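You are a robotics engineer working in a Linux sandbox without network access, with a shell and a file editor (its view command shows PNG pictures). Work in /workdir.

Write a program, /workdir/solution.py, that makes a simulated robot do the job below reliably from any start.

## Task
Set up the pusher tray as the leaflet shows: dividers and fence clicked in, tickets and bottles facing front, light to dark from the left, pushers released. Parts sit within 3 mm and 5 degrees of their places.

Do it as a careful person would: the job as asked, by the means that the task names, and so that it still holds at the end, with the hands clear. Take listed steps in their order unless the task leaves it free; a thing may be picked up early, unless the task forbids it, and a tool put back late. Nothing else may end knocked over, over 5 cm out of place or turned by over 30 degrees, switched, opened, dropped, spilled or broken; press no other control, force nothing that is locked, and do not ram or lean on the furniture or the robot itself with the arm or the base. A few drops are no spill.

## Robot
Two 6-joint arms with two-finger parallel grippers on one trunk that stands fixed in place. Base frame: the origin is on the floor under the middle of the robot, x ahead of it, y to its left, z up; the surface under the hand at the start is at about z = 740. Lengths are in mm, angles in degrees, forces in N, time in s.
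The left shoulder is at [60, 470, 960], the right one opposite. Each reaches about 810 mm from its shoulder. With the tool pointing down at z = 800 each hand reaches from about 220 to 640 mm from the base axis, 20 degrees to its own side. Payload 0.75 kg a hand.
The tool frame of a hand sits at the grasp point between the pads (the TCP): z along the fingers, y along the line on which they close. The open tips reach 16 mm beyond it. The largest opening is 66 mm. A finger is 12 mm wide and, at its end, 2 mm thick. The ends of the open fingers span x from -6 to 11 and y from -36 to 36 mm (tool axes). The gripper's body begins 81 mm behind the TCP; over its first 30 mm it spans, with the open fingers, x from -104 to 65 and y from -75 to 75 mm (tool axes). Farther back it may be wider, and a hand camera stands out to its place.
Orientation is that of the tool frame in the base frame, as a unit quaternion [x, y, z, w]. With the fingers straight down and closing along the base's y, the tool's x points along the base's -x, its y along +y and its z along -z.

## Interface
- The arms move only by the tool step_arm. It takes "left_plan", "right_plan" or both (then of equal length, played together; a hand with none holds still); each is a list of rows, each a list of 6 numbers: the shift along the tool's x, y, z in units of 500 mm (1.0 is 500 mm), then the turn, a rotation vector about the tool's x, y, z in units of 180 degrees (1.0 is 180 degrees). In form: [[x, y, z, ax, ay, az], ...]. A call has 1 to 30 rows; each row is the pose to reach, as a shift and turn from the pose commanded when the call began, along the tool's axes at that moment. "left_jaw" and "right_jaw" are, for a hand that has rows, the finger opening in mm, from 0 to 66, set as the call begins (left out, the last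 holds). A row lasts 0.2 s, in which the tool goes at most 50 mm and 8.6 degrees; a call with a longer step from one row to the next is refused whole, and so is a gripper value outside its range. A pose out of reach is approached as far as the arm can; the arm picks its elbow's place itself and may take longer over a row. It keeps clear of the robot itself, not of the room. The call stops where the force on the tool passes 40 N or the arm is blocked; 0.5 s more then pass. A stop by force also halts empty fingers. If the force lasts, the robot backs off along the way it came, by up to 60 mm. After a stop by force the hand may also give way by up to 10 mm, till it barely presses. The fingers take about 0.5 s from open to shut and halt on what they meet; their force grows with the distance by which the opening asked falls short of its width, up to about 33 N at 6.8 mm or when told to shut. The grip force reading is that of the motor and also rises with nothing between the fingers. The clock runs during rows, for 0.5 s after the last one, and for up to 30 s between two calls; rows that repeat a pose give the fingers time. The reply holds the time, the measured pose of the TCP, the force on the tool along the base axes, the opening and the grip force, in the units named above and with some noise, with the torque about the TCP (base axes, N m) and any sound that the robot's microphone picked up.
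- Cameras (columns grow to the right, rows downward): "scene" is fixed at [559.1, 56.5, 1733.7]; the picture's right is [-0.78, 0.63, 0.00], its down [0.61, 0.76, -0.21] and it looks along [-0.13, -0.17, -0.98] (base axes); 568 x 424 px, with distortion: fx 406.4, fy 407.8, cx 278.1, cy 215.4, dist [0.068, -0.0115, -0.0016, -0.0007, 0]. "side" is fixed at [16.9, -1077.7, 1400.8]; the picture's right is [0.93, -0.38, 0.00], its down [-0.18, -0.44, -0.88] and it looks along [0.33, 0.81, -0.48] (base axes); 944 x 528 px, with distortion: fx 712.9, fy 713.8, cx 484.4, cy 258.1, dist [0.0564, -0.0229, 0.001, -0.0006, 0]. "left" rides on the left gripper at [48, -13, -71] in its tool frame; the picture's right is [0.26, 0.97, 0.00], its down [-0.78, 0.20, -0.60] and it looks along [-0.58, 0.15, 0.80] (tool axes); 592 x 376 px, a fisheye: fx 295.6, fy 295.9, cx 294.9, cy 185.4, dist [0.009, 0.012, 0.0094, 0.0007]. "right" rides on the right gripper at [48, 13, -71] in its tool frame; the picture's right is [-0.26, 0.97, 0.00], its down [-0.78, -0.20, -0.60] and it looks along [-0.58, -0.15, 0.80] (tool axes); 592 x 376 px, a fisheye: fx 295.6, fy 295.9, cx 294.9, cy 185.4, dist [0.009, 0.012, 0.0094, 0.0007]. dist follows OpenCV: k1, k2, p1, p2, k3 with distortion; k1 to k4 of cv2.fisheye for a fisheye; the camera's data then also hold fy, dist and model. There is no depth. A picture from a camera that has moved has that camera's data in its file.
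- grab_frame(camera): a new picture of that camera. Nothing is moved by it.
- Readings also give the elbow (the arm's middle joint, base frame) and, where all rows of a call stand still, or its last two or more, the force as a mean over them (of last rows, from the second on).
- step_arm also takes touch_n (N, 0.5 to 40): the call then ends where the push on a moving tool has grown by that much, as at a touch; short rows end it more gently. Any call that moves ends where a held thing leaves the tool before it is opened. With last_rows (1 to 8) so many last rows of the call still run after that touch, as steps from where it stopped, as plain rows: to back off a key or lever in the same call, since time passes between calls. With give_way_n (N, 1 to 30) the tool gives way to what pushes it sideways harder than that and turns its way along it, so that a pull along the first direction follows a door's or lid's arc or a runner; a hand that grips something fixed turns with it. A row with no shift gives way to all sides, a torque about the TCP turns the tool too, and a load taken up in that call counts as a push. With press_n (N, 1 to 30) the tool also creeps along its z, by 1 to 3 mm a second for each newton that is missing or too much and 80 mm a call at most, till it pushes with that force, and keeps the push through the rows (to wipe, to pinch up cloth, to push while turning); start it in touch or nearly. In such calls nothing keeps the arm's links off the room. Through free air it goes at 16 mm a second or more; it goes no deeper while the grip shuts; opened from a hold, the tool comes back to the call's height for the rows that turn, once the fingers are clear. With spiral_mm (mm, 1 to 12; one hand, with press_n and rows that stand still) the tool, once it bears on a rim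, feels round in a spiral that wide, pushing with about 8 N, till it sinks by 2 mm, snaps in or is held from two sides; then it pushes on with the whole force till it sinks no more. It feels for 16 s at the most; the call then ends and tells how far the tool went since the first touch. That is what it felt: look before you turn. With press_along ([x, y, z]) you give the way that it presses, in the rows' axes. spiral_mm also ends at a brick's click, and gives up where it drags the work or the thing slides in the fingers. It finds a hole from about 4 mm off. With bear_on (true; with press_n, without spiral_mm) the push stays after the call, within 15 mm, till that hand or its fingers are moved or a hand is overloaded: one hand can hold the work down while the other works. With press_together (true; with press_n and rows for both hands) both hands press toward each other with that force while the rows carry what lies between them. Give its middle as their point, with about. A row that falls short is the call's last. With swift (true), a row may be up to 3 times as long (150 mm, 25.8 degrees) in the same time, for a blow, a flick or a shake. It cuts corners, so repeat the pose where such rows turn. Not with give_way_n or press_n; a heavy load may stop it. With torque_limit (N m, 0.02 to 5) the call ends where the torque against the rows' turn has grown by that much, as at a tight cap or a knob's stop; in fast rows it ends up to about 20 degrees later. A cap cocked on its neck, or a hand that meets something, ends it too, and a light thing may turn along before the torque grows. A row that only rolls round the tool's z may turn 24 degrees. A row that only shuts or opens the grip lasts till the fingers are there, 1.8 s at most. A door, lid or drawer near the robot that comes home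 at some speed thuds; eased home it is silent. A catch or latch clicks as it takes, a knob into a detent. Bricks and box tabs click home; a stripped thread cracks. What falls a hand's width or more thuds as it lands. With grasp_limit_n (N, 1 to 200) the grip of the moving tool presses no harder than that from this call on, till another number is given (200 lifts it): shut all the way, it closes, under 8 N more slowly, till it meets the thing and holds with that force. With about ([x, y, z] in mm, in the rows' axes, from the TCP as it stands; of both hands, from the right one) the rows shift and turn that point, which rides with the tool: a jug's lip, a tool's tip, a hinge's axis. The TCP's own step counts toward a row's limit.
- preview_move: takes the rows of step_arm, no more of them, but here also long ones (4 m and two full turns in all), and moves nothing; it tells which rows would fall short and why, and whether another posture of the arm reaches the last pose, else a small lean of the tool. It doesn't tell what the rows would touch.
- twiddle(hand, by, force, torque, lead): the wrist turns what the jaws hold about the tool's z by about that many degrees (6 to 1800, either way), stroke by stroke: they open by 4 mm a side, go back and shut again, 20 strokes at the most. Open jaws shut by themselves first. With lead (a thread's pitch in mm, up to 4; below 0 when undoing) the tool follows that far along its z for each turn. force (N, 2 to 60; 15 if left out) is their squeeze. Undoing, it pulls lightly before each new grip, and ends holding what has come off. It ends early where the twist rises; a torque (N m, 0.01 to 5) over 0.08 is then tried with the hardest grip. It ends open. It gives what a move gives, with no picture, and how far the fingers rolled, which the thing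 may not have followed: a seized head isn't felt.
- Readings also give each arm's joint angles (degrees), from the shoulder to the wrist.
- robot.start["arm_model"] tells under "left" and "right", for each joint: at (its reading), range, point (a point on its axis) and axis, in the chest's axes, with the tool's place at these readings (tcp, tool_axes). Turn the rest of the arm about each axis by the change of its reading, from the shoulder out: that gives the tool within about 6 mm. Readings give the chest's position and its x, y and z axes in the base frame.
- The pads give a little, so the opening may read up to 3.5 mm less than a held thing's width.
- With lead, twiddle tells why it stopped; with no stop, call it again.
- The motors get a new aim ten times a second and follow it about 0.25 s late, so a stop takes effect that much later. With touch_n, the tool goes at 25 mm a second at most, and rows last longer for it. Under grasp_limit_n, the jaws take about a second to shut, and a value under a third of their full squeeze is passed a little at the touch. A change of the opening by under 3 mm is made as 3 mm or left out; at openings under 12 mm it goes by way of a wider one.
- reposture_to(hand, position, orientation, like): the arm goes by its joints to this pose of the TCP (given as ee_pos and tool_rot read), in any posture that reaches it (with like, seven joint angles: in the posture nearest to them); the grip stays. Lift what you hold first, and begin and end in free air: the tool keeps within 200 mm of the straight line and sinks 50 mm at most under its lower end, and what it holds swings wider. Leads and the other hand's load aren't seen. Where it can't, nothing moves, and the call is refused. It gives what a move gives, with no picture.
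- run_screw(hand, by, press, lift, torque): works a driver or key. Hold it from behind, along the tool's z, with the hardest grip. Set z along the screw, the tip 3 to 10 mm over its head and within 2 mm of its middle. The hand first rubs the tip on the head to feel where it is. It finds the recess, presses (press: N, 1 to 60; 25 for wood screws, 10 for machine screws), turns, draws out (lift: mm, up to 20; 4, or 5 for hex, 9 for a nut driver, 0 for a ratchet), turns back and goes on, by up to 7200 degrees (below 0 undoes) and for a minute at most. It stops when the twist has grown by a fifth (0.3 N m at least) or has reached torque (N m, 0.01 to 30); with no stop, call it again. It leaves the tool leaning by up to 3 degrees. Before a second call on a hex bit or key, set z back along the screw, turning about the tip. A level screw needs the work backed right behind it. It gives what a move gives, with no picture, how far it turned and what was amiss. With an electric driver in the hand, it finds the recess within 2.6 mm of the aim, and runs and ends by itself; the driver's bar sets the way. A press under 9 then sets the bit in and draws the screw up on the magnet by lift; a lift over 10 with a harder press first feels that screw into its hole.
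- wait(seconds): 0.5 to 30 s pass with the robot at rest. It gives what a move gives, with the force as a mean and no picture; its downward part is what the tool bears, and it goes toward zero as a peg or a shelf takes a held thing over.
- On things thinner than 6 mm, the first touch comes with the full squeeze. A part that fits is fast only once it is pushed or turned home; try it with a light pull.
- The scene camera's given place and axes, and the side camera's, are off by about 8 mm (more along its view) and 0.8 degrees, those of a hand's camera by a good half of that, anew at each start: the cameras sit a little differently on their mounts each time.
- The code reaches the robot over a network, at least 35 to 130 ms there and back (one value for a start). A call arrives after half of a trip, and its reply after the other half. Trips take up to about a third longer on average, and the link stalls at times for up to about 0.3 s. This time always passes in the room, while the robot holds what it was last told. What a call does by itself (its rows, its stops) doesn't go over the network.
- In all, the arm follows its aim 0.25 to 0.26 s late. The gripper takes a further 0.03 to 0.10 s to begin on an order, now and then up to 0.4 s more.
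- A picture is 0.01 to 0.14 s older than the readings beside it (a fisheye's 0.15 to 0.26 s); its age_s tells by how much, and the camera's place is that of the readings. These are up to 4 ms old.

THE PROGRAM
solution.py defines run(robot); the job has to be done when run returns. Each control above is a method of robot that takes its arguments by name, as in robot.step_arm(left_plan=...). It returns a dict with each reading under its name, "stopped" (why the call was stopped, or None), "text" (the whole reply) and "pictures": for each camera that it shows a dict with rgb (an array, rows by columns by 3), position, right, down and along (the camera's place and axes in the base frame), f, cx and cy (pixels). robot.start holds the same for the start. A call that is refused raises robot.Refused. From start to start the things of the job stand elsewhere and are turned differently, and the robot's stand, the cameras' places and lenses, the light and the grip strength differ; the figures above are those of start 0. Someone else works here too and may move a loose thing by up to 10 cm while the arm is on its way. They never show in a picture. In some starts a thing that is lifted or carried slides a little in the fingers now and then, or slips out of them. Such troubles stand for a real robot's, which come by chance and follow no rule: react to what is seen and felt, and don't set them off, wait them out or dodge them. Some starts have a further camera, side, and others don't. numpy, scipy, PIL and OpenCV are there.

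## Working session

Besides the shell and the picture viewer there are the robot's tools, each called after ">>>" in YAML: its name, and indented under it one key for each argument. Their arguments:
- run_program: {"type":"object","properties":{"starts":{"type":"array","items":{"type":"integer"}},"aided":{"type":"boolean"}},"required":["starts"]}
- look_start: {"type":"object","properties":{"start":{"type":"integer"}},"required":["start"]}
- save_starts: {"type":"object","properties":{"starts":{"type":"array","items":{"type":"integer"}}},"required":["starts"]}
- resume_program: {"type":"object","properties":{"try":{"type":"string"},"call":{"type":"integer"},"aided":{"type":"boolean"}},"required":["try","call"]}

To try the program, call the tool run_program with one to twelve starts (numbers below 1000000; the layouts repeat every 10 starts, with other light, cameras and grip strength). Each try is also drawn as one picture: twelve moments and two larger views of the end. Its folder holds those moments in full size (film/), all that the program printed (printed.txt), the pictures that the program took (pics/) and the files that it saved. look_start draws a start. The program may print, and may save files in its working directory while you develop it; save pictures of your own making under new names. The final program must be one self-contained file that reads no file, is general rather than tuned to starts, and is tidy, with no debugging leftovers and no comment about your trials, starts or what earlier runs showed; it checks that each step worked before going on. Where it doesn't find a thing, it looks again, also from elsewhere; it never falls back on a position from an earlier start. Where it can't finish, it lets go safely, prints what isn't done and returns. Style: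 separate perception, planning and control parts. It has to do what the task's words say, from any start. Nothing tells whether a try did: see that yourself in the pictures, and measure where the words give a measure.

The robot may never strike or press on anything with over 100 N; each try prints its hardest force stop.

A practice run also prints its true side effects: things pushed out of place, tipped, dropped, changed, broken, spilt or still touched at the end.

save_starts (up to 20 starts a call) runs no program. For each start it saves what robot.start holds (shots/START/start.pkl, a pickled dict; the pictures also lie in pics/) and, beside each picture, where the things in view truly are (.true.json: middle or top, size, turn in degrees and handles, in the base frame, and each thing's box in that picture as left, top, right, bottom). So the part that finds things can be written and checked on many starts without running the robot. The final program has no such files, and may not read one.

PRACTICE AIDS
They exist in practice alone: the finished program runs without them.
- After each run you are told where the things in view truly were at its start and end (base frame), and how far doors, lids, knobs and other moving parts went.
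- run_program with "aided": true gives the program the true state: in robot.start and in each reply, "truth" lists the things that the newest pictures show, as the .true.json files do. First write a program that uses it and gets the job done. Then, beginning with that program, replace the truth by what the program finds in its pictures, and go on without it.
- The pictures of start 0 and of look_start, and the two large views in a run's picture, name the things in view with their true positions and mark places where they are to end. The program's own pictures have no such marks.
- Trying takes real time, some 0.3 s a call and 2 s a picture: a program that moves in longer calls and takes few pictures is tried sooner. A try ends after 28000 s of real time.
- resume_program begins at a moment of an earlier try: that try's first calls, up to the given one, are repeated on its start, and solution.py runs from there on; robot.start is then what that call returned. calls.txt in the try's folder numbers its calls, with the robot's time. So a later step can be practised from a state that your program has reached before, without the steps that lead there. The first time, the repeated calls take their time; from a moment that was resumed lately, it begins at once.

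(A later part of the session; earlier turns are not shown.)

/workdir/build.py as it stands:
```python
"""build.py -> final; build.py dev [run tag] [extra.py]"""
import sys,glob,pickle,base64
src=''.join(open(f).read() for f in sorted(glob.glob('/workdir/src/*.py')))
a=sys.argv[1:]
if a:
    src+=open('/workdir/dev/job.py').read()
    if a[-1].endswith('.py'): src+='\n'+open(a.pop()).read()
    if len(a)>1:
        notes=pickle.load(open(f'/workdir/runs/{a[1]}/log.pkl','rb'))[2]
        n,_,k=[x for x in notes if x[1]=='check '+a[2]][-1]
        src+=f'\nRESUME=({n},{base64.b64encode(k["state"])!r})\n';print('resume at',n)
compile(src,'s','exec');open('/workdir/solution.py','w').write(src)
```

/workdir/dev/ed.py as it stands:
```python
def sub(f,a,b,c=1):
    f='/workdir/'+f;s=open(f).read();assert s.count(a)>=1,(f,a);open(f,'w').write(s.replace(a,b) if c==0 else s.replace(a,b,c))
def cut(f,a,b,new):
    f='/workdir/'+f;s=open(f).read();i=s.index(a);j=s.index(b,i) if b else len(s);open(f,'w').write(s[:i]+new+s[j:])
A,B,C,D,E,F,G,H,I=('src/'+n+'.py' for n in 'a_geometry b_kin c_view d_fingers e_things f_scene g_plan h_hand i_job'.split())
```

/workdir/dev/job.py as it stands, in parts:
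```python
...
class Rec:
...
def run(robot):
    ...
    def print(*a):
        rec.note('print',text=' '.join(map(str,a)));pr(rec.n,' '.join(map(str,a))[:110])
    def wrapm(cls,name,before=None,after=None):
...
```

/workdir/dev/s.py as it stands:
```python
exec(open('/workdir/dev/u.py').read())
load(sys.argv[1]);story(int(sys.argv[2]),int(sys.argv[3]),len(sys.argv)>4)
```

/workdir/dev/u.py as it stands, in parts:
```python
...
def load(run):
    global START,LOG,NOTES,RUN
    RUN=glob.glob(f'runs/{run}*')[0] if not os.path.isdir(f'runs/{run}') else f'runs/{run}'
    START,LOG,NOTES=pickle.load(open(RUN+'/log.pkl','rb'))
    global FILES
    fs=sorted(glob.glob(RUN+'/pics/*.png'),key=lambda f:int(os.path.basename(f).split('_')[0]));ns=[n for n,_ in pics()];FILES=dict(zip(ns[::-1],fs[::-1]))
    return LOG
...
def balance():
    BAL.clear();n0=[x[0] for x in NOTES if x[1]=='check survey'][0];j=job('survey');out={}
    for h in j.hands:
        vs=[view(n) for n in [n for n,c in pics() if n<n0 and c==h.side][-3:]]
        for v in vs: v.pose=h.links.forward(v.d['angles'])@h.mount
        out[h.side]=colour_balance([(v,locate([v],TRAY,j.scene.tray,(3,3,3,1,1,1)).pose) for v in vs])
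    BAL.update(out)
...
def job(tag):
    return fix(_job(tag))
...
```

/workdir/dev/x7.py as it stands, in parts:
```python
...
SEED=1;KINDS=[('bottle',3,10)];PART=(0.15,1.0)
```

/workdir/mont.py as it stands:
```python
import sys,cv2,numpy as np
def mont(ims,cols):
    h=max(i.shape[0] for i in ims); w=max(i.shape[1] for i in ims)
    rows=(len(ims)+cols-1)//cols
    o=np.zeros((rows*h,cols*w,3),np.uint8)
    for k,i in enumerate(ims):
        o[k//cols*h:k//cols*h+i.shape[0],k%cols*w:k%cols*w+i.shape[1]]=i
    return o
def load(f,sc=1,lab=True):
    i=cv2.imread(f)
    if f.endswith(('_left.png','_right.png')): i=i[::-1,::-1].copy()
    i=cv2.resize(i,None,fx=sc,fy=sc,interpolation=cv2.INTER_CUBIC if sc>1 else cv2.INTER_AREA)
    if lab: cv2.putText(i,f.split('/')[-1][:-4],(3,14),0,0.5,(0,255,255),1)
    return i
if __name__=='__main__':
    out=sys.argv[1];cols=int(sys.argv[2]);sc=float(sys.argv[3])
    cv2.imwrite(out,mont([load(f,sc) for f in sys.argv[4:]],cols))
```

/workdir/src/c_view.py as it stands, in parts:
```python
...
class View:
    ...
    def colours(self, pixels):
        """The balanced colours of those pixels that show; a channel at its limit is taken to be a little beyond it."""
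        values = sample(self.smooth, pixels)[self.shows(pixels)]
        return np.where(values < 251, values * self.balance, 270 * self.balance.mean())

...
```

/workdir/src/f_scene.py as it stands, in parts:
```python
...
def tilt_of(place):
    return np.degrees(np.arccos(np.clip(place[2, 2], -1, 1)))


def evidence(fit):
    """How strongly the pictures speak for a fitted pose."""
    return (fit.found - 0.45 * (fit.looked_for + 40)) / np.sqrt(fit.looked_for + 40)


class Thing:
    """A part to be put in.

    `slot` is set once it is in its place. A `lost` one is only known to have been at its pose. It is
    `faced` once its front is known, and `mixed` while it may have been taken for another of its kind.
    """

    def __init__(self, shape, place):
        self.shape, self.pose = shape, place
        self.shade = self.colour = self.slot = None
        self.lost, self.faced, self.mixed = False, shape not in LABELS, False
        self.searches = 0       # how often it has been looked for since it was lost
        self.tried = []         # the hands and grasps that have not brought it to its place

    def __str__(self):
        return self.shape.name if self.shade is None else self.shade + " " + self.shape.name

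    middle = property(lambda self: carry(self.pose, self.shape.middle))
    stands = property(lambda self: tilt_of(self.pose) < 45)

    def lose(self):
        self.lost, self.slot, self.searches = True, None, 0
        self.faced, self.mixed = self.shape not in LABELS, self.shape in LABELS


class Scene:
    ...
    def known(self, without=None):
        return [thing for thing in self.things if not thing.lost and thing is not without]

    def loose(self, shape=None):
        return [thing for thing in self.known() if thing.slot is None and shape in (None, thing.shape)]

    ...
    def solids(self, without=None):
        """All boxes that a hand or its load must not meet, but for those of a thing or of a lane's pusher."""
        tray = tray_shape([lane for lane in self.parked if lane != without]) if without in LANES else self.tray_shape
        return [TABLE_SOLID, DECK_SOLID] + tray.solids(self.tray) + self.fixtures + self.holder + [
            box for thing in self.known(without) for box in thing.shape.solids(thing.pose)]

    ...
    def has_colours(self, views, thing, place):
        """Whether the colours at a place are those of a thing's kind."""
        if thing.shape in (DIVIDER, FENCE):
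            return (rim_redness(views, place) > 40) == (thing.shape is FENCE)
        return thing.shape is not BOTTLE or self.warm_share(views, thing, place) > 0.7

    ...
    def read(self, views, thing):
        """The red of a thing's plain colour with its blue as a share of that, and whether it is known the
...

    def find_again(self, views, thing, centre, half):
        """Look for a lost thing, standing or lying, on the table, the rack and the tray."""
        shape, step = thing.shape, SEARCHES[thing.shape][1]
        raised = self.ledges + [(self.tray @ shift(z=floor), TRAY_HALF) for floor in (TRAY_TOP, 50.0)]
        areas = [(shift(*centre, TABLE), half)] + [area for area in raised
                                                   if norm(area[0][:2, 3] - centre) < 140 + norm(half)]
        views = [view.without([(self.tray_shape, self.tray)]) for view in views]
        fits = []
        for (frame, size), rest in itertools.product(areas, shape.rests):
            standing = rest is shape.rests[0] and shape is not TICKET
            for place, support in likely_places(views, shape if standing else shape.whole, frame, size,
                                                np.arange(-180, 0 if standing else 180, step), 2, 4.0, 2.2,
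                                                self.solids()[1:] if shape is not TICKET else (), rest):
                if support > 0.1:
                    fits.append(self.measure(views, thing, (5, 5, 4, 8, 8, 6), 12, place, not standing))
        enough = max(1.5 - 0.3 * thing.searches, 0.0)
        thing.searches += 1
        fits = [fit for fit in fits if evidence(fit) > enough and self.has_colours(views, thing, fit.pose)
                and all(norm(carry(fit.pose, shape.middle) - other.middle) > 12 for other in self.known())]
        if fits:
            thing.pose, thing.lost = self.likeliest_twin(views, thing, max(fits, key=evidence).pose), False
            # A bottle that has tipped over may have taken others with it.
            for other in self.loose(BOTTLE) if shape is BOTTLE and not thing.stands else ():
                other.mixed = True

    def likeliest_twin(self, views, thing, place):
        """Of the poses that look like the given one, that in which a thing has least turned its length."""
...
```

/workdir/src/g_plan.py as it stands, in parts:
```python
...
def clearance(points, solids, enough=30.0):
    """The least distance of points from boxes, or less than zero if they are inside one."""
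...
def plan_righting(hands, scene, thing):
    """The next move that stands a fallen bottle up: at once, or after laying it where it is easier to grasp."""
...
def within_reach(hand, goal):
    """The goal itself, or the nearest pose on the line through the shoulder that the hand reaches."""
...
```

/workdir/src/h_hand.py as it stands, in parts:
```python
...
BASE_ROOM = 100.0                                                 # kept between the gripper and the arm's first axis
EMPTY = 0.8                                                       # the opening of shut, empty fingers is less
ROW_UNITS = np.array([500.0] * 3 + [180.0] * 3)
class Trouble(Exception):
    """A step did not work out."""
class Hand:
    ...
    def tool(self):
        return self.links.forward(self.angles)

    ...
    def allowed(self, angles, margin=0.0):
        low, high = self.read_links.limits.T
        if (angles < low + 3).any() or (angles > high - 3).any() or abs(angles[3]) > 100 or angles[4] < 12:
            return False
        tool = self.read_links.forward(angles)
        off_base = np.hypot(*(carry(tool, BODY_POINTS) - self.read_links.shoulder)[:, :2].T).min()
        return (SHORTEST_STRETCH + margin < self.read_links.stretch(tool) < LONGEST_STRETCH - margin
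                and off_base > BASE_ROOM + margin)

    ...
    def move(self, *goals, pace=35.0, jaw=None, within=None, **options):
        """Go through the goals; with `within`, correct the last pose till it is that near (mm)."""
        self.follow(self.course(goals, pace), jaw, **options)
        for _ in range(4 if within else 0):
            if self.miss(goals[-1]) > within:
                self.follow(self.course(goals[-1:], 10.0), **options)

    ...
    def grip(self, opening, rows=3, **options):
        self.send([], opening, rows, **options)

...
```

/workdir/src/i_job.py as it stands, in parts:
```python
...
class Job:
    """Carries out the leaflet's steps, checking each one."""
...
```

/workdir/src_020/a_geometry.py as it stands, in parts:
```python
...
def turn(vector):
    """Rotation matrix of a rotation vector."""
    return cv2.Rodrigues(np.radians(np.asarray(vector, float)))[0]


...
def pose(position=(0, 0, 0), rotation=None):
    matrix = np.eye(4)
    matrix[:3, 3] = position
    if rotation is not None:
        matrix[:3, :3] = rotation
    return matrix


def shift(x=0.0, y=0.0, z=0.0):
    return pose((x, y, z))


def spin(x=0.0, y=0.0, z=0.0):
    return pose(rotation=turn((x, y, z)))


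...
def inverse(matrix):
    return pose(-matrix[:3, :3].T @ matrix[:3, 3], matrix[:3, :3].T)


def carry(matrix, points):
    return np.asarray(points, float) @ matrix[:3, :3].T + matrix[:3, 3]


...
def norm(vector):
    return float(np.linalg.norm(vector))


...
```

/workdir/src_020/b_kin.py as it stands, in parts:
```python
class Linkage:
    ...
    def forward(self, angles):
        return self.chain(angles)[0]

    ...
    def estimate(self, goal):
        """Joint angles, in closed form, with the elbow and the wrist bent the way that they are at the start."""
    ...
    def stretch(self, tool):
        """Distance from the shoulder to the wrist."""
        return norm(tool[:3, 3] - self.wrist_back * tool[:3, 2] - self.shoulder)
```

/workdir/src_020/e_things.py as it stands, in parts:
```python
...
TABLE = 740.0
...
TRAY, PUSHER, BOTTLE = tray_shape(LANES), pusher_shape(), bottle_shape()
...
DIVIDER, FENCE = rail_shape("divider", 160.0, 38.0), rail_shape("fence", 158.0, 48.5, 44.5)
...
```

```bash
cd /workdir && PYTHONPATH=dev python3 - <<'X'
from ed import *
sub(C,"a channel at its limit is taken to be a little beyond it","a channel at its limit is taken to lie beyond it")
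sub(C,"270 * self.balance.mean()","285 * self.balance.mean()")
sub(F,'''        fits = [fit for fit in fits if evidence(fit) > enough and self.has_colours(views, thing, fit.pose)
                and all(norm(carry(fit.pose, shape.middle) - other.middle) > 12 for other in self.known())]
        if fits:
            thing.pose, thing.lost = self.likeliest_twin(views, thing, max(fits, key=evidence).pose), False
''','''        best = max(fits, key=lambda fit: self.evidence(views, thing, fit), default=None)
        if best and self.evidence(views, thing, best) > enough:
            thing.pose, thing.lost = self.likeliest_twin(views, thing, best.pose), False
''')
cut(F,"def evidence(fit):","class Thing:","")
sub(F,'''    def find_again(self''','''    def evidence(self, views, thing, fit):
        """How strongly the edges and colours in pictures speak for a pose of a lost thing."""
        if any(norm(carry(fit.pose, thing.shape.middle) - other.middle) < 12 for other in self.known()):
            return -np.inf
        doubt = 0.0 if self.has_colours(views, thing, fit.pose) else 2.0 if thing.shape is BOTTLE else np.inf
        return (fit.found - 0.45 * (fit.looked_for + 40)) / np.sqrt(fit.looked_for + 40) - doubt

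    def find_again(self''')
X
cat > dev/n31.py <<'X'
exec(open('/workdir/dev/u.py').read())
cv2.setNumThreads(1)
rng=np.random.default_rng(int(sys.argv[1]));out=[]
for s in sys.argv[3:]:
    load(f'020_start{s}');j=job('cocoa bottle 3') if any(t=='check cocoa bottle 3' for _,t,_ in NOTES) else job('pusher 52');S=j.scene;j0=job('divider 4')
    th=(S.loose(BOTTLE) or [t for t in S.things if t.shape is BOTTLE])[0];th.slot=None
    for i in range(int(sys.argv[2])):
        for _ in range(99):
            o=j0.scene.loose(BOTTLE)[rng.integers(9)].pose[:2,3];yaw=rng.uniform(0,360);side=rng.integers(2)
            th.pose=shift(*o,TABLE)@spin(z=yaw)@shift(rng.uniform(25,100),rng.normal()*15)@BOTTLE.rests[1+side]@spin(z=180*rng.integers(2))
            if clearance(carry(th.pose,BOTTLE.skin),S.solids(th)[1:])>0 and th.middle[1]>-470: break
        th.tried=[];t0=time.time();p=plan_righting(j.hands,S,th)
        print(s,th.middle[:2].round(),round(yaw),side,None if p is None else (p.hand.side,round(p.cost,1),'up' if tilt_of(S.tray@p.place)<45 else 'relay'),round(time.time()-t0),flush=True)
X
(timeout 560 python3 dev/n31.py 1 16 100 101 102 103 104 > v/o1.txt 2>&1 &) ; timeout 560 python3 dev/n31.py 2 16 105 106 107 108 109 > v/o2.txt 2>&1; sleep 10; cat v/o1.txt v/o2.txt > v/o.txt; wc -l v/o.txt; grep -c "'up'" v/o.txt; grep -c relay v/o.txt; grep None v/o.txt; awk -F', ' '$2>11' v/o.txt
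```

```text
160 v/o.txt
100
59
106 [ 443. -191.] 168 0 None 1
100 [ 383. -362.] 152 0 ('right', np.float64(6.0), 'up') 0
100 [ 594. -367.] 271 0 ('right', np.float64(4.7), 'up') 0
100 [ 384. -269.] 109 0 ('right', np.float64(5.8), 'up') 1
100 [ 344. -290.] 94 0 ('right', np.float64(5.3), 'up') 0
100 [ 399. -290.] 58 0 ('right', np.float64(6.0), 'up') 0
100 [ 435. -351.] 224 0 ('right', np.float64(4.6), 'relay') 4
100 [ 330. -247.] 190 0 ('right', np.float64(4.6), 'relay') 3
100 [ 347. -277.] 307 0 ('right', np.float64(5.1), 'up') 1
100 [ 250. -231.] 184 1 ('right', np.float64(4.3), 'relay') 2
100 [ 385. -344.] 246 1 ('right', np.float64(5.7), 'up') 1
100 [ 365. -303.] 170 1 ('right', np.float64(8.9), 'up') 1
100 [ 452. -426.] 301 1 ('right', np.float64(4.4), 'up') 1
100 [ 361. -261.] 290 1 ('right', np.float64(4.5), 'up') 0
100 [ 325. -205.] 152 1 ('right', np.float64(6.6), 'up') 1
100 [ 403. -349.] 331 1 ('right', np.float64(4.1), 'up') 1
100 [ 421. -426.] 277 0 ('right', np.float64(4.9), 'up') 1
101 [ 540. -444.] 297 0 ('right', np.float64(5.6), 'up') 1
101 [ 534. -351.] 64 1 ('right', np.float64(5.2), 'relay') 2
101 [ 345. -344.] 152 1 ('right', np.float64(5.1), 'up') 0
101 [ 487. -454.] 235 1 ('right', np.float64(4.7), 'up') 1
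101 [ 409. -298.] 292 0 ('right', np.float64(4.9), 'up') 1
101 [ 412. -413.] 275 0 ('right', np.float64(4.8), 'up') 1
101 [ 488. -456.] 239 0 ('right', np.float64(5.1), 'up') 1
101 [ 411. -365.] 262 1 ('right', np.float64(4.6), 'up') 1
101 [ 490. -268.] 73 0 ('right', np.float64(5.7), 'up') 1
101 [ 337. -420.] 208 0 ('right', np.float64(6.0), 'relay') 4
101 [ 239. -283.] 215 1 ('right', np.float64(5.9), 'relay') 2
101 [ 329. -382.] 283 1 ('right', np.float64(4.4), 'up') 1
101 [ 478. -457.] 250 1 ('right', np.float64(4.3), 'up') 1
101 [ 349. -344.] 231 0 ('right', np.float64(5.4), 'relay') 3
101 [ 365. -233.] 6 0 ('right', np.float64(6.4), 'up') 1
101 [ 226. -228.] 159 1 ('right', np.float64(6.8), 'relay') 2
102 [ 477. -369.] 290 1 ('right', np.float64(4.6), 'up') 1
102 [ 457. -244.] 10 0 ('right', np.float64(6.3), 'up') 0
102 [ 288. -283.] 80 0 ('right', np.float64(6.0), 'up') 1
102 [ 427. -447.] 282 0 ('right', np.float64(5.2), 'up') 1
102 [ 274. -193.] 194 1 ('right', np.float64(4.0), 'relay') 2
102 [ 533. -316.] 343 1 ('right', np.float64(6.2), 'up') 0
102 [ 402. -176.] 99 1 ('right', np.float64(4.9), 'relay') 3
102 [ 506. -242.] 69 1 ('right', np.float64(5.7), 'up') 0
102 [ 392. -190.] 8 0 ('right', np.float64(5.0), 'up') 1
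102 [ 600. -378.] 267 1 ('right', np.float64(4.3), 'up') 1
102 [ 579. -341.] 247 0 ('right', np.float64(5.1), 'up') 1
102 [ 310. -143.] 139 0 ('right', np.float64(9.2), 'relay') 2
102 [ 620. -332.] 334 0 ('right', np.float64(13.8), 'relay') 1
102 [ 414. -169.] 33 0 ('right', np.float64(9.5), 'relay') 1
102 [ 635. -392.] 291 1 ('right', np.float64(8.1), 'relay') 2
102 [ 420. -292.] 59 1 ('right', np.float64(4.5), 'up') 1
103 [ 258. -372.] 232 1 ('right', np.float64(4.5), 'relay') 3
103 [ 263. -299.] 180 0 ('right', np.float64(4.9), 'relay') 3
103 [ 340. -316.] 20 1 ('right', np.float64(4.0), 'up') 1
103 [ 336. -206.] 90 1 ('right', np.float64(10.9), 'up') 1
103 [ 508. -300.] 24 1 ('right', np.float64(4.3), 'relay') 2
103 [ 533. -291.] 354 0 ('right', np.float64(5.9), 'relay') 2
103 [ 623. -364.] 17 1 ('right', np.float64(6.4), 'relay') 2
103 [ 407. -389.] 207 0 ('right', np.float64(5.5), 'relay') 7
103 [ 444. -270.] 269 1 ('right', np.float64(4.3), 'up') 1
103 [ 420. -323.] 188 0 ('right', np.float64(4.8), 'relay') 5
103 [ 497. -398.] 280 1 ('right', np.float64(4.1), 'up') 1
103 [ 408. -293.] 63 0 ('right', np.float64(5.8), 'up') 1
103 [ 244. -296.] 179 0 ('right', np.float64(5.6), 'relay') 3
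103 [ 622. -457.] 293 1 ('right', np.float64(6.0), 'relay') 3
103 [ 411. -281.] 159 0 ('right', np.float64(5.7), 'up') 1
103 [ 531. -170.] 73 1 ('right', np.float64(5.2), 'relay') 2
104 [ 365. -247.] 44 0 ('right', np.float64(5.9), 'up') 1
104 [ 379. -414.] 340 0 ('right', np.float64(5.2), 'up') 1
104 [ 436. -291.] 172 1 ('right', np.float64(8.9), 'up') 1
104 [ 376. -224.] 172 0 ('right', np.float64(6.6), 'up') 1
104 [ 327. -216.] 103 0 ('right', np.float64(5.3), 'relay') 2
104 [ 461. -192.] 100 0 ('right', np.float64(7.2), 'up') 1
104 [ 266. -350.] 144 1 ('right', np.float64(4.8), 'relay') 2
104 [ 473. -311.] 221 0 ('right', np.float64(4.6), 'relay') 4
104 [ 492. -326.] 262 1 ('right', np.float64(4.3), 'up') 0
104 [ 433. -222.] 158 0 ('right', np.float64(4.4), 'relay') 4
104 [ 506. -240.] 99 1 ('right', np.float64(5.5), 'up') 1
104 [ 459. -434.] 202 1 ('right', np.float64(3.8), 'relay') 5
104 [ 487. -372.] 142 0 ('right', np.float64(5.5), 'up') 0
104 [ 327. -297.] 258 0 ('right', np.float64(6.3), 'up') 1
104 [ 321. -425.] 308 1 ('right', np.float64(4.5), 'up') 1
104 [ 358. -362.] 273 0 ('right', np.float64(4.9), 'up') 0
105 [ 409. -368.] 262 1 ('right', np.float64(4.4), 'up') 0
105 [ 460. -395.] 202 1 ('right', np.float64(3.8), 'relay') 4
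105 [ 364. -264.] 67 0 ('right', np.float64(5.1), 'relay') 1
105 [ 379. -301.] 279 1 ('right', np.float64(4.4), 'up') 1
105 [ 426. -308.] 39 1 ('right', np.float64(5.2), 'up') 1
105 [ 456. -277.] 245 0 ('right', np.float64(6.0), 'up') 1
105 [ 330. -383.] 214 1 ('right', np.float64(4.2), 'relay') 3
105 [ 280. -248.] 221 0 ('right', np.float64(6.5), 'relay') 4
105 [ 364. -317.] 188 0 ('right', np.float64(4.9), 'relay') 2
105 [ 463. -408.] 253 1 ('right', np.float64(4.3), 'up') 0
105 [ 416. -319.] 351 0 ('right', np.float64(6.0), 'up') 0
105 [ 362. -276.] 71 1 ('right', np.float64(10.8), 'up') 1
105 [ 470. -354.] 300 0 ('right', np.float64(5.1), 'up') 1
105 [ 361. -278.] 223 1 ('right', np.float64(4.6), 'relay') 4
105 [ 414. -342.] 222 1 ('right', np.float64(4.9), 'relay') 5
105 [ 421. -433.] 248 1 ('right', np.float64(4.5), 'up') 0
106 [ 269. -362.] 282 1 ('right', np.float64(4.1), 'up') 0
106 [ 538. -399.] 298 1 ('right', np.float64(4.6), 'up') 1
106 [ 508. -207.] 115 0 ('right', np.float64(6.0), 'up') 1
106 [ 485. -227.] 188 1 ('right', np.float64(9.5), 'up') 1
106 [ 335. -229.] 109 0 ('right', np.float64(5.7), 'relay') 4
106 [ 334. -420.] 346 0 ('right', np.float64(5.0), 'up') 1
106 [ 324. -386.] 23 1 ('right', np.float64(4.1), 'up') 1
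106 [ 422. -348.] 325 1 ('right', np.float64(4.3), 'up') 1
106 [ 331. -319.] 221 1 ('right', np.float64(4.7), 'relay') 4
106 [ 348. -358.] 139 1 ('right', np.float64(4.6), 'up') 0
106 [ 349. -356.] 285 1 ('right', np.float64(4.1), 'up') 0
106 [ 512. -413.] 348 1 ('right', np.float64(5.3), 'up') 1
106 [ 585. -391.] 1 0 ('right', np.float64(4.9), 'relay') 2
106 [ 368. -424.] 340 1 ('right', np.float64(4.1), 'up') 1
106 [ 414. -449.] 249 0 ('right', np.float64(4.7), 'up') 0
107 [ 259. -414.] 205 0 ('right', np.float64(6.5), 'relay') 2
107 [ 536. -230.] 350 1 ('right', np.float64(4.2), 'relay') 1
107 [ 303. -328.] 234 0 ('right', np.float64(5.6), 'relay') 3
107 [ 288. -318.] 244 0 ('right', np.float64(5.8), 'relay') 4
107 [ 503. -277.] 40 1 ('right', np.float64(5.4), 'up') 0
107 [ 378. -230.] 347 1 ('right', np.float64(4.2), 'up') 1
107 [ 505. -413.] 321 0 ('right', np.float64(5.2), 'up') 1
107 [ 506. -281.] 69 0 ('right', np.float64(5.7), 'up') 0
107 [ 484. -262.] 264 1 ('right', np.float64(4.6), 'up') 1
107 [ 583. -296.] 61 1 ('right', np.float64(5.0), 'relay') 2
107 [ 534. -230.] 356 1 ('right', np.float64(4.1), 'relay') 1
107 [ 249. -223.] 157 1 ('right', np.float64(5.2), 'relay') 2
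107 [ 441. -370.] 129 1 ('right', np.float64(4.4), 'up') 0
107 [ 304. -383.] 177 1 ('right', np.float64(4.4), 'relay') 3
107 [ 454. -356.] 237 1 ('right', np.float64(5.6), 'up') 1
107 [ 527. -422.] 338 0 ('right', np.float64(6.2), 'up') 1
108 [ 278. -168.] 100 0 ('right', np.float64(4.7), 'up') 1
108 [ 396. -321.] 21 1 ('right', np.float64(3.9), 'up') 1
108 [ 321. -287.] 131 0 ('right', np.float64(4.9), 'up') 0
108 [ 278. -315.] 280 0 ('right', np.float64(5.8), 'up') 1
108 [ 339. -378.] 18 0 ('right', np.float64(4.8), 'up') 1
108 [ 582. -369.] 322 0 ('right', np.float64(8.3), 'up') 1
108 [ 346. -380.] 155 0 ('right', np.float64(9.5), 'up') 1
108 [ 531. -329.] 25 0 ('right', np.float64(4.8), 'relay') 1
108 [ 376. -432.] 167 1 ('right', np.float64(4.3), 'relay') 2
108 [ 269. -275.] 247 1 ('right', np.float64(4.4), 'relay') 3
108 [ 283. -397.] 217 1 ('right', np.float64(4.7), 'relay') 4
108 [ 511. -366.] 196 1 ('right', np.float64(3.2), 'relay') 5
108 [ 293. -362.] 199 1 ('right', np.float64(4.7), 'relay') 4
108 [ 358. -346.] 47 1 ('right', np.float64(3.8), 'up') 0
108 [ 275. -381.] 124 0 ('right', np.float64(5.2), 'relay') 4
108 [ 528. -387.] 306 0 ('right', np.float64(5.5), 'up') 1
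109 [ 306. -274.] 237 0 ('right', np.float64(5.3), 'relay') 3
109 [ 311. -367.] 118 1 ('right', np.float64(4.1), 'up') 0
109 [ 618. -434.] 313 0 ('right', np.float64(6.1), 'relay') 2
109 [ 370. -251.] 244 1 ('right', np.float64(10.6), 'up') 2
109 [ 480. -243.] 109 0 ('right', np.float64(5.2), 'up') 1
109 [ 446. -452.] 281 0 ('right', np.float64(4.9), 'up') 1
109 [ 415. -431.] 249 1 ('right', np.float64(4.6), 'up') 1
109 [ 366. -319.] 222 1 ('right', np.float64(5.0), 'relay') 7
109 [ 330. -443.] 317 0 ('right', np.float64(5.2), 'up') 1
109 [ 301. -364.] 73 1 ('right', np.float64(3.8), 'up') 1
109 [ 456. -225.] 304 1 ('right', np.float64(4.4), 'up') 1
109 [ 499. -343.] 226 1 ('right', np.float64(9.2), 'up') 2
109 [ 600. -389.] 327 0 ('right', np.float64(5.2), 'relay') 3
109 [ 328. -302.] 197 0 ('right', np.float64(4.8), 'relay') 2
109 [ 475. -397.] 330 1 ('right', np.float64(4.5), 'up') 1
109 [ 393. -362.] 37 1 ('right', np.float64(3.8), 'up') 1
```

```bash
cd /workdir && cat dev/drops2.py; cat dev/n19.py | head -20; python3 dev/s.py 026_start5017 74 82 m | cut -c1-150
```

```text
DEV_TROUBLES=14
_pick=Job.pick;_count={};_plan={}
def _dropping(J,t):
    _pick(J,t);h=t.hand;k=t.thing.shape.name;S=J.scene
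    if not _plan:
        _plan['rng']=rng=np.random.default_rng(int(abs(J.robot.start['left_ee_pos'][0])*10)+int(abs(J.robot.start['right_ee_pos'][2])*10)+SEED)
        for kind,n,tot in KINDS:
            for i in rng.choice(tot,n,replace=False): _plan[kind,int(i)+1]=rng.uniform(*PART)
    if not t.thing.stands or t.slot is None: return
    _count[k]=_count.get(k,0)+1
    if (k,_count[k]) not in _plan: return
    end=within_reach(h,S.tray@t.slot.hover(30)@t.place@h.grasp)
    route=plan_route(h,h.tool,end,extent(h),S.solids(h.load))
    c=h.course(route,22.0);m=max(1,int(round(len(c)*_plan[k,_count[k]])))
    h.follow(c[:m]);print('DROP',t.thing,(h.tool@inverse(h.grasp))[:3,3].round(),'in tray',(inverse(S.tray)@h.tool@inverse(h.grasp))[:3,3].round())
    h.load=None;h.grip(min(h.opening+12,66));h.grip(0.);h.load=t.thing
    raise Trouble('made-up slip')
Job.pick=_dropping
exec(open('/workdir/dev/u.py').read())
for r in sorted(glob.glob('runs/01[3-9]_*')+glob.glob('runs/02*_*')):
    try: load(os.path.basename(r))
    except Exception: continue
    for n,name,k,d in LOG:
        if name=='step_arm' and d['stopped'] and 'left the tool' in d['stopped']:
            p=[x for x in NOTES if x[1]=='pick' and x[0]<=n][-1];s=p[2]['side']
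            g=[x for x in LOG if x[0]<n and ('close_on' in x[3]['stack'] or 'grip' in x[3]['stack'])][-1]
            print(r[5:],n,p[2]['thing'],(np.array(d[s+'_ee_pos'])-g[3][s+'_ee_pos']).round(),'dt',round(d['time_s']-g[3]['time_s'],1),d['stack'][2:5],d.get('heard',''),d[s+'_gripper_width'])
74 ['follow', 'move'] 358.7 -433.1 1000.5 miss -1.3 -3.1 0.5 F 7.7 1.9 2.2 w 66.1  
75 PICK right divider -> divider 4 p45 h180 494.9 59.7 740.0
76 ['follow', 'move'] 358.0 37.6 850.5 miss -3.8 0.2 -0.5 F -2.7 -10.8 2.7 w 66.1  
77    divider measure 0.84/102 | d -1.2 -0.2 -0.1 0.0 -0.1 -0.1 | err 1.2 -1.6 -0.1 0.0 -0.1 0.5
78 ['grip', 'pick'] 357.9 38.4 850.0  F -2.8 -9.4 2.2 w 33.8  
79 ['follow', 'move'] 487.4 55.2 811.0 miss 1.2 -3.2 1.1 F -7.8 -15.0 3.0 w 33.8  
80    divider measure 0.75/180 | d 0.1 0.3 0.1 0.2 0.0 -0.2 | err 1.3 -1.3 0.1 0.2 -0.1 0.3
81 ['follow', 'move'] 485.0 57.9 798.8 miss -1.2 -0.4 0.7 F -7.8 -16.3 3.9 w 16.0  
81 PRINT Trouble: the right hand cannot reach [486.  58. 776.]
82 ['grip', 'free_hand'] 485.4 59.8 799.5  F -1.2 -3.4 2.5 w 23.9  
```

```bash
cd /workdir && cat > dev/n32.py <<'X'
exec(open('/workdir/dev/u.py').read())
for r in('026_start5017','026_start5047'):
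    load(r);j=job('recover 1');h=j.hands[1];p=[x for x in NOTES if x[1]=='pick'][0][2];t=min(j.scene.loose(DIVIDER),key=lambda t:norm((t.pose-p['pose'])[:3,3]))
    for T in(p['pose'],t.pose):
        q=h.links.estimate(T@p['grasp']);print(q,round(h.read_links.stretch(h.read_links.forward(q))),p['cost'])
print(h.read_links.limits.T)
X
python3 dev/n32.py; cat src/b_kin.py | sed -n 5,82p
```

```text
[ 62.09  66.94  43.67 -51.2   44.75  77.89] 582 5.54481934862845
[ 62.07  67.52  42.41 -50.74  45.55  77.27] 584 5.54481934862845
[ 61.95  66.33  45.03 -51.33  43.66  77.88] 580 5.3676898593087525
[ 62.    67.46  42.54 -50.64  45.14  77.15] 583 5.3676898593087525
[[-175. -104.    2. -175. -105. -175.]
 [ 175.   70.  178.  175.  126.  175.]]

    def __init__(self, model, chest):
        moving = [i for i, (low, high) in enumerate(model["range"]) if high > low]
        self.moving = moving
        self.home = np.array(model["at"])[moving]
        self.limits = np.array(model["range"])[moving]
        self.points = carry(chest, np.array(model["point"])[moving])
        self.axes = unit(np.array(model["axis"])[moving] @ chest[:3, :3].T)
        left, _, right = np.linalg.svd(np.array(model["tool_axes"]).T)
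        self.home_tool = chest @ pose(model["tcp"], left @ right)
        self.shoulder = self.points[1]
        self.wrist_back = norm(self.home_tool[:3, 3] - self.points[4])

    def with_errors(self, errors):
        """The same arm with joint offsets (6), longer links (2), a displaced tool (6) and base (6)."""
        other = copy.deepcopy(self)
        other.home = self.home - errors[0:6]
        for length, first, last, carried in ((errors[6], 1, 2, 2), (errors[7], 2, 4, 3)):
            growth = length * unit(self.points[last] - self.points[first])
            other.points[carried:] += growth
            other.home_tool[:3, 3] += growth
        base = pose(self.shoulder) @ nudge(errors[14:20]) @ pose(-self.shoulder)
        other.points, other.axes = carry(base, other.points), self.axes @ base[:3, :3].T
        other.home_tool = base @ other.home_tool @ nudge(errors[8:14])
        return other

    def chain(self, angles):
        """Tool pose, and a point on the axis of each joint with the axis's direction."""
        moved = np.eye(4)
        points, axes = np.empty((6, 3)), np.empty((6, 3))
        for i in range(6):
            points[i] = carry(moved, self.points[i])
            axes[i] = moved[:3, :3] @ self.axes[i]
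            rotation = turn(self.axes[i] * (angles[i] - self.home[i]))
            moved = moved @ pose(self.points[i] - rotation @ self.points[i], rotation)
        return moved @ self.home_tool, points, axes

    def forward(self, angles):
        return self.chain(angles)[0]

    def rates(self, angles):
        """Tool pose, and the tool's shift and turn (base axes) for a degree of each joint."""
        tool, points, axes = self.chain(angles)
        return tool, np.vstack([np.radians(np.cross(axes, tool[:3, 3] - points)).T, axes.T])

    def estimate(self, goal):
        """Joint angles, in closed form, with the elbow and the wrist bent the way that they are at the start."""
        (base, shoulder, elbow, _, wrist, _), axes = self.points, self.axes
        change, moved = np.zeros(6), goal @ inverse(self.home_tool)
        wanted = carry(moved, wrist)
        change[0] = angle_about(axes[0], wrist - base, wanted - base)
        wanted = base + turn(-change[0] * axes[0]) @ (wanted - base) - shoulder
        upper, lower = norm(elbow - shoulder), norm(wrist - elbow)
        bend = np.degrees(np.arccos(np.clip((wanted @ wanted - upper ** 2 - lower ** 2) / (2 * upper * lower), -1, 1)))
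        now = angle_about(axes[2], elbow - shoulder, wrist - elbow)
        change[2] = np.sign(now) * bend - now
        change[1] = angle_about(axes[1], elbow - shoulder + turn(change[2] * axes[2]) @ (wrist - elbow), wanted)
        rest = (turn(change[0] * axes[0]) @ turn(change[1] * axes[1]) @ turn(change[2] * axes[2])).T @ moved[:3, :3]
        change[3] = angle_about(axes[3], axes[5], rest @ axes[5])
        change[4] = angle_about(axes[4], axes[5], turn(-change[3] * axes[3]) @ rest @ axes[5])
        rest = (turn(change[3] * axes[3]) @ turn(change[4] * axes[4])).T @ rest
        change[5] = angle_about(axes[5], axes[4], rest @ axes[4])
        return wrap(self.home + change)

    def solve(self, goal, angles):
        """Joint angles that reach the goal, from ones that nearly do."""
        for _ in range(12):
            tool, rates = self.rates(angles)
            miss = np.r_[goal[:3, 3] - tool[:3, 3], turn_vector(goal[:3, :3] @ tool[:3, :3].T)]
            if np.abs(miss).max() < 2e-3:
                break
            step = np.linalg.solve(rates.T @ rates + 1e-4 * np.eye(6), rates.T @ miss)
            angles = angles + step / max(1.0, np.abs(step).max() / 20)
        return angles

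    def stretch(self, tool):
        """Distance from the shoulder to the wrist."""
        return norm(tool[:3, 3] - self.wrist_back * tool[:3, 2] - self.shoulder)
```

```bash
cd /workdir && PYTHONPATH=dev python3 - <<'X'
from ed import *
sub(H,'''        low, high = self.read_links.limits.T
        if (angles < low + 3).any() or (angles > high - 3).any() or abs(angles[3]) > 100 or angles[4] < 12:
            return False
''','''        low, high = np.clip(self.read_links.limits.T, *POSTURE_RANGE)
        spare = np.clip(3 + margin / 2, 1, 3)
        if (angles < low + spare).any() or (angles > high - spare).any():
            return False
''')
sub(H,"EMPTY = 0.8 ","POSTURE_RANGE = (-180, -180, -180, -103, 9, -180), (180, 180, 180, 103, 180, 180)     # the wrist stays bent down\nEMPTY = 0.8 ")
X
cat > dev/drops3.py <<'X'

_pick=Job.pick;_count={};_plan={}
def _dropping(J,t):
    _pick(J,t);h=t.hand;k=t.thing.shape.name;S=J.scene
    if not _plan:
        _plan['rng']=rng=np.random.default_rng(int(abs(J.robot.start['left_ee_pos'][0])*10)+int(abs(J.robot.start['right_ee_pos'][2])*10)+SEED)
        for i in rng.choice(NTOT,NDROP,replace=False): _plan[k if 0 else 'bottle',int(i)+1]=1
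    if not t.thing.stands or t.slot is None: return
    _count[k]=_count.get(k,0)+1
    if (k,_count[k]) not in _plan: return
    rng=_plan['rng'];T=h.tool;a=rng.uniform(0,2*np.pi)
    h.move(within_reach(h,shift(z=rng.uniform(20,65))@pose(T[:3,3],turn(np.array([np.cos(a),np.sin(a),0])*rng.uniform(8,20))@T[:3,:3])))
    print('DROP',t.thing,(h.tool@inverse(h.grasp))[:3,3].round())
    h.load=None;h.grip(min(h.opening+12,66));h.grip(0.);h.load=t.thing
    raise Trouble('made-up slip')
Job.pick=_dropping
X
(cat dev/drops3.py; echo "SEED=1;NDROP=4;NTOT=11;DEV_TROUBLES=9") > dev/x7.py; python3 build.py dev dev/x7.py; sed -i "s/pr(rec.n,' '.join(map(str,a))\[:110\])/pr(rec.n,' '.join(map(str,a)).replace('array','').replace('.,',',').replace('  ',' ')[:75])/" dev/job.py; python3 build.py dev dev/x7.py
```

```text
(no output)
```

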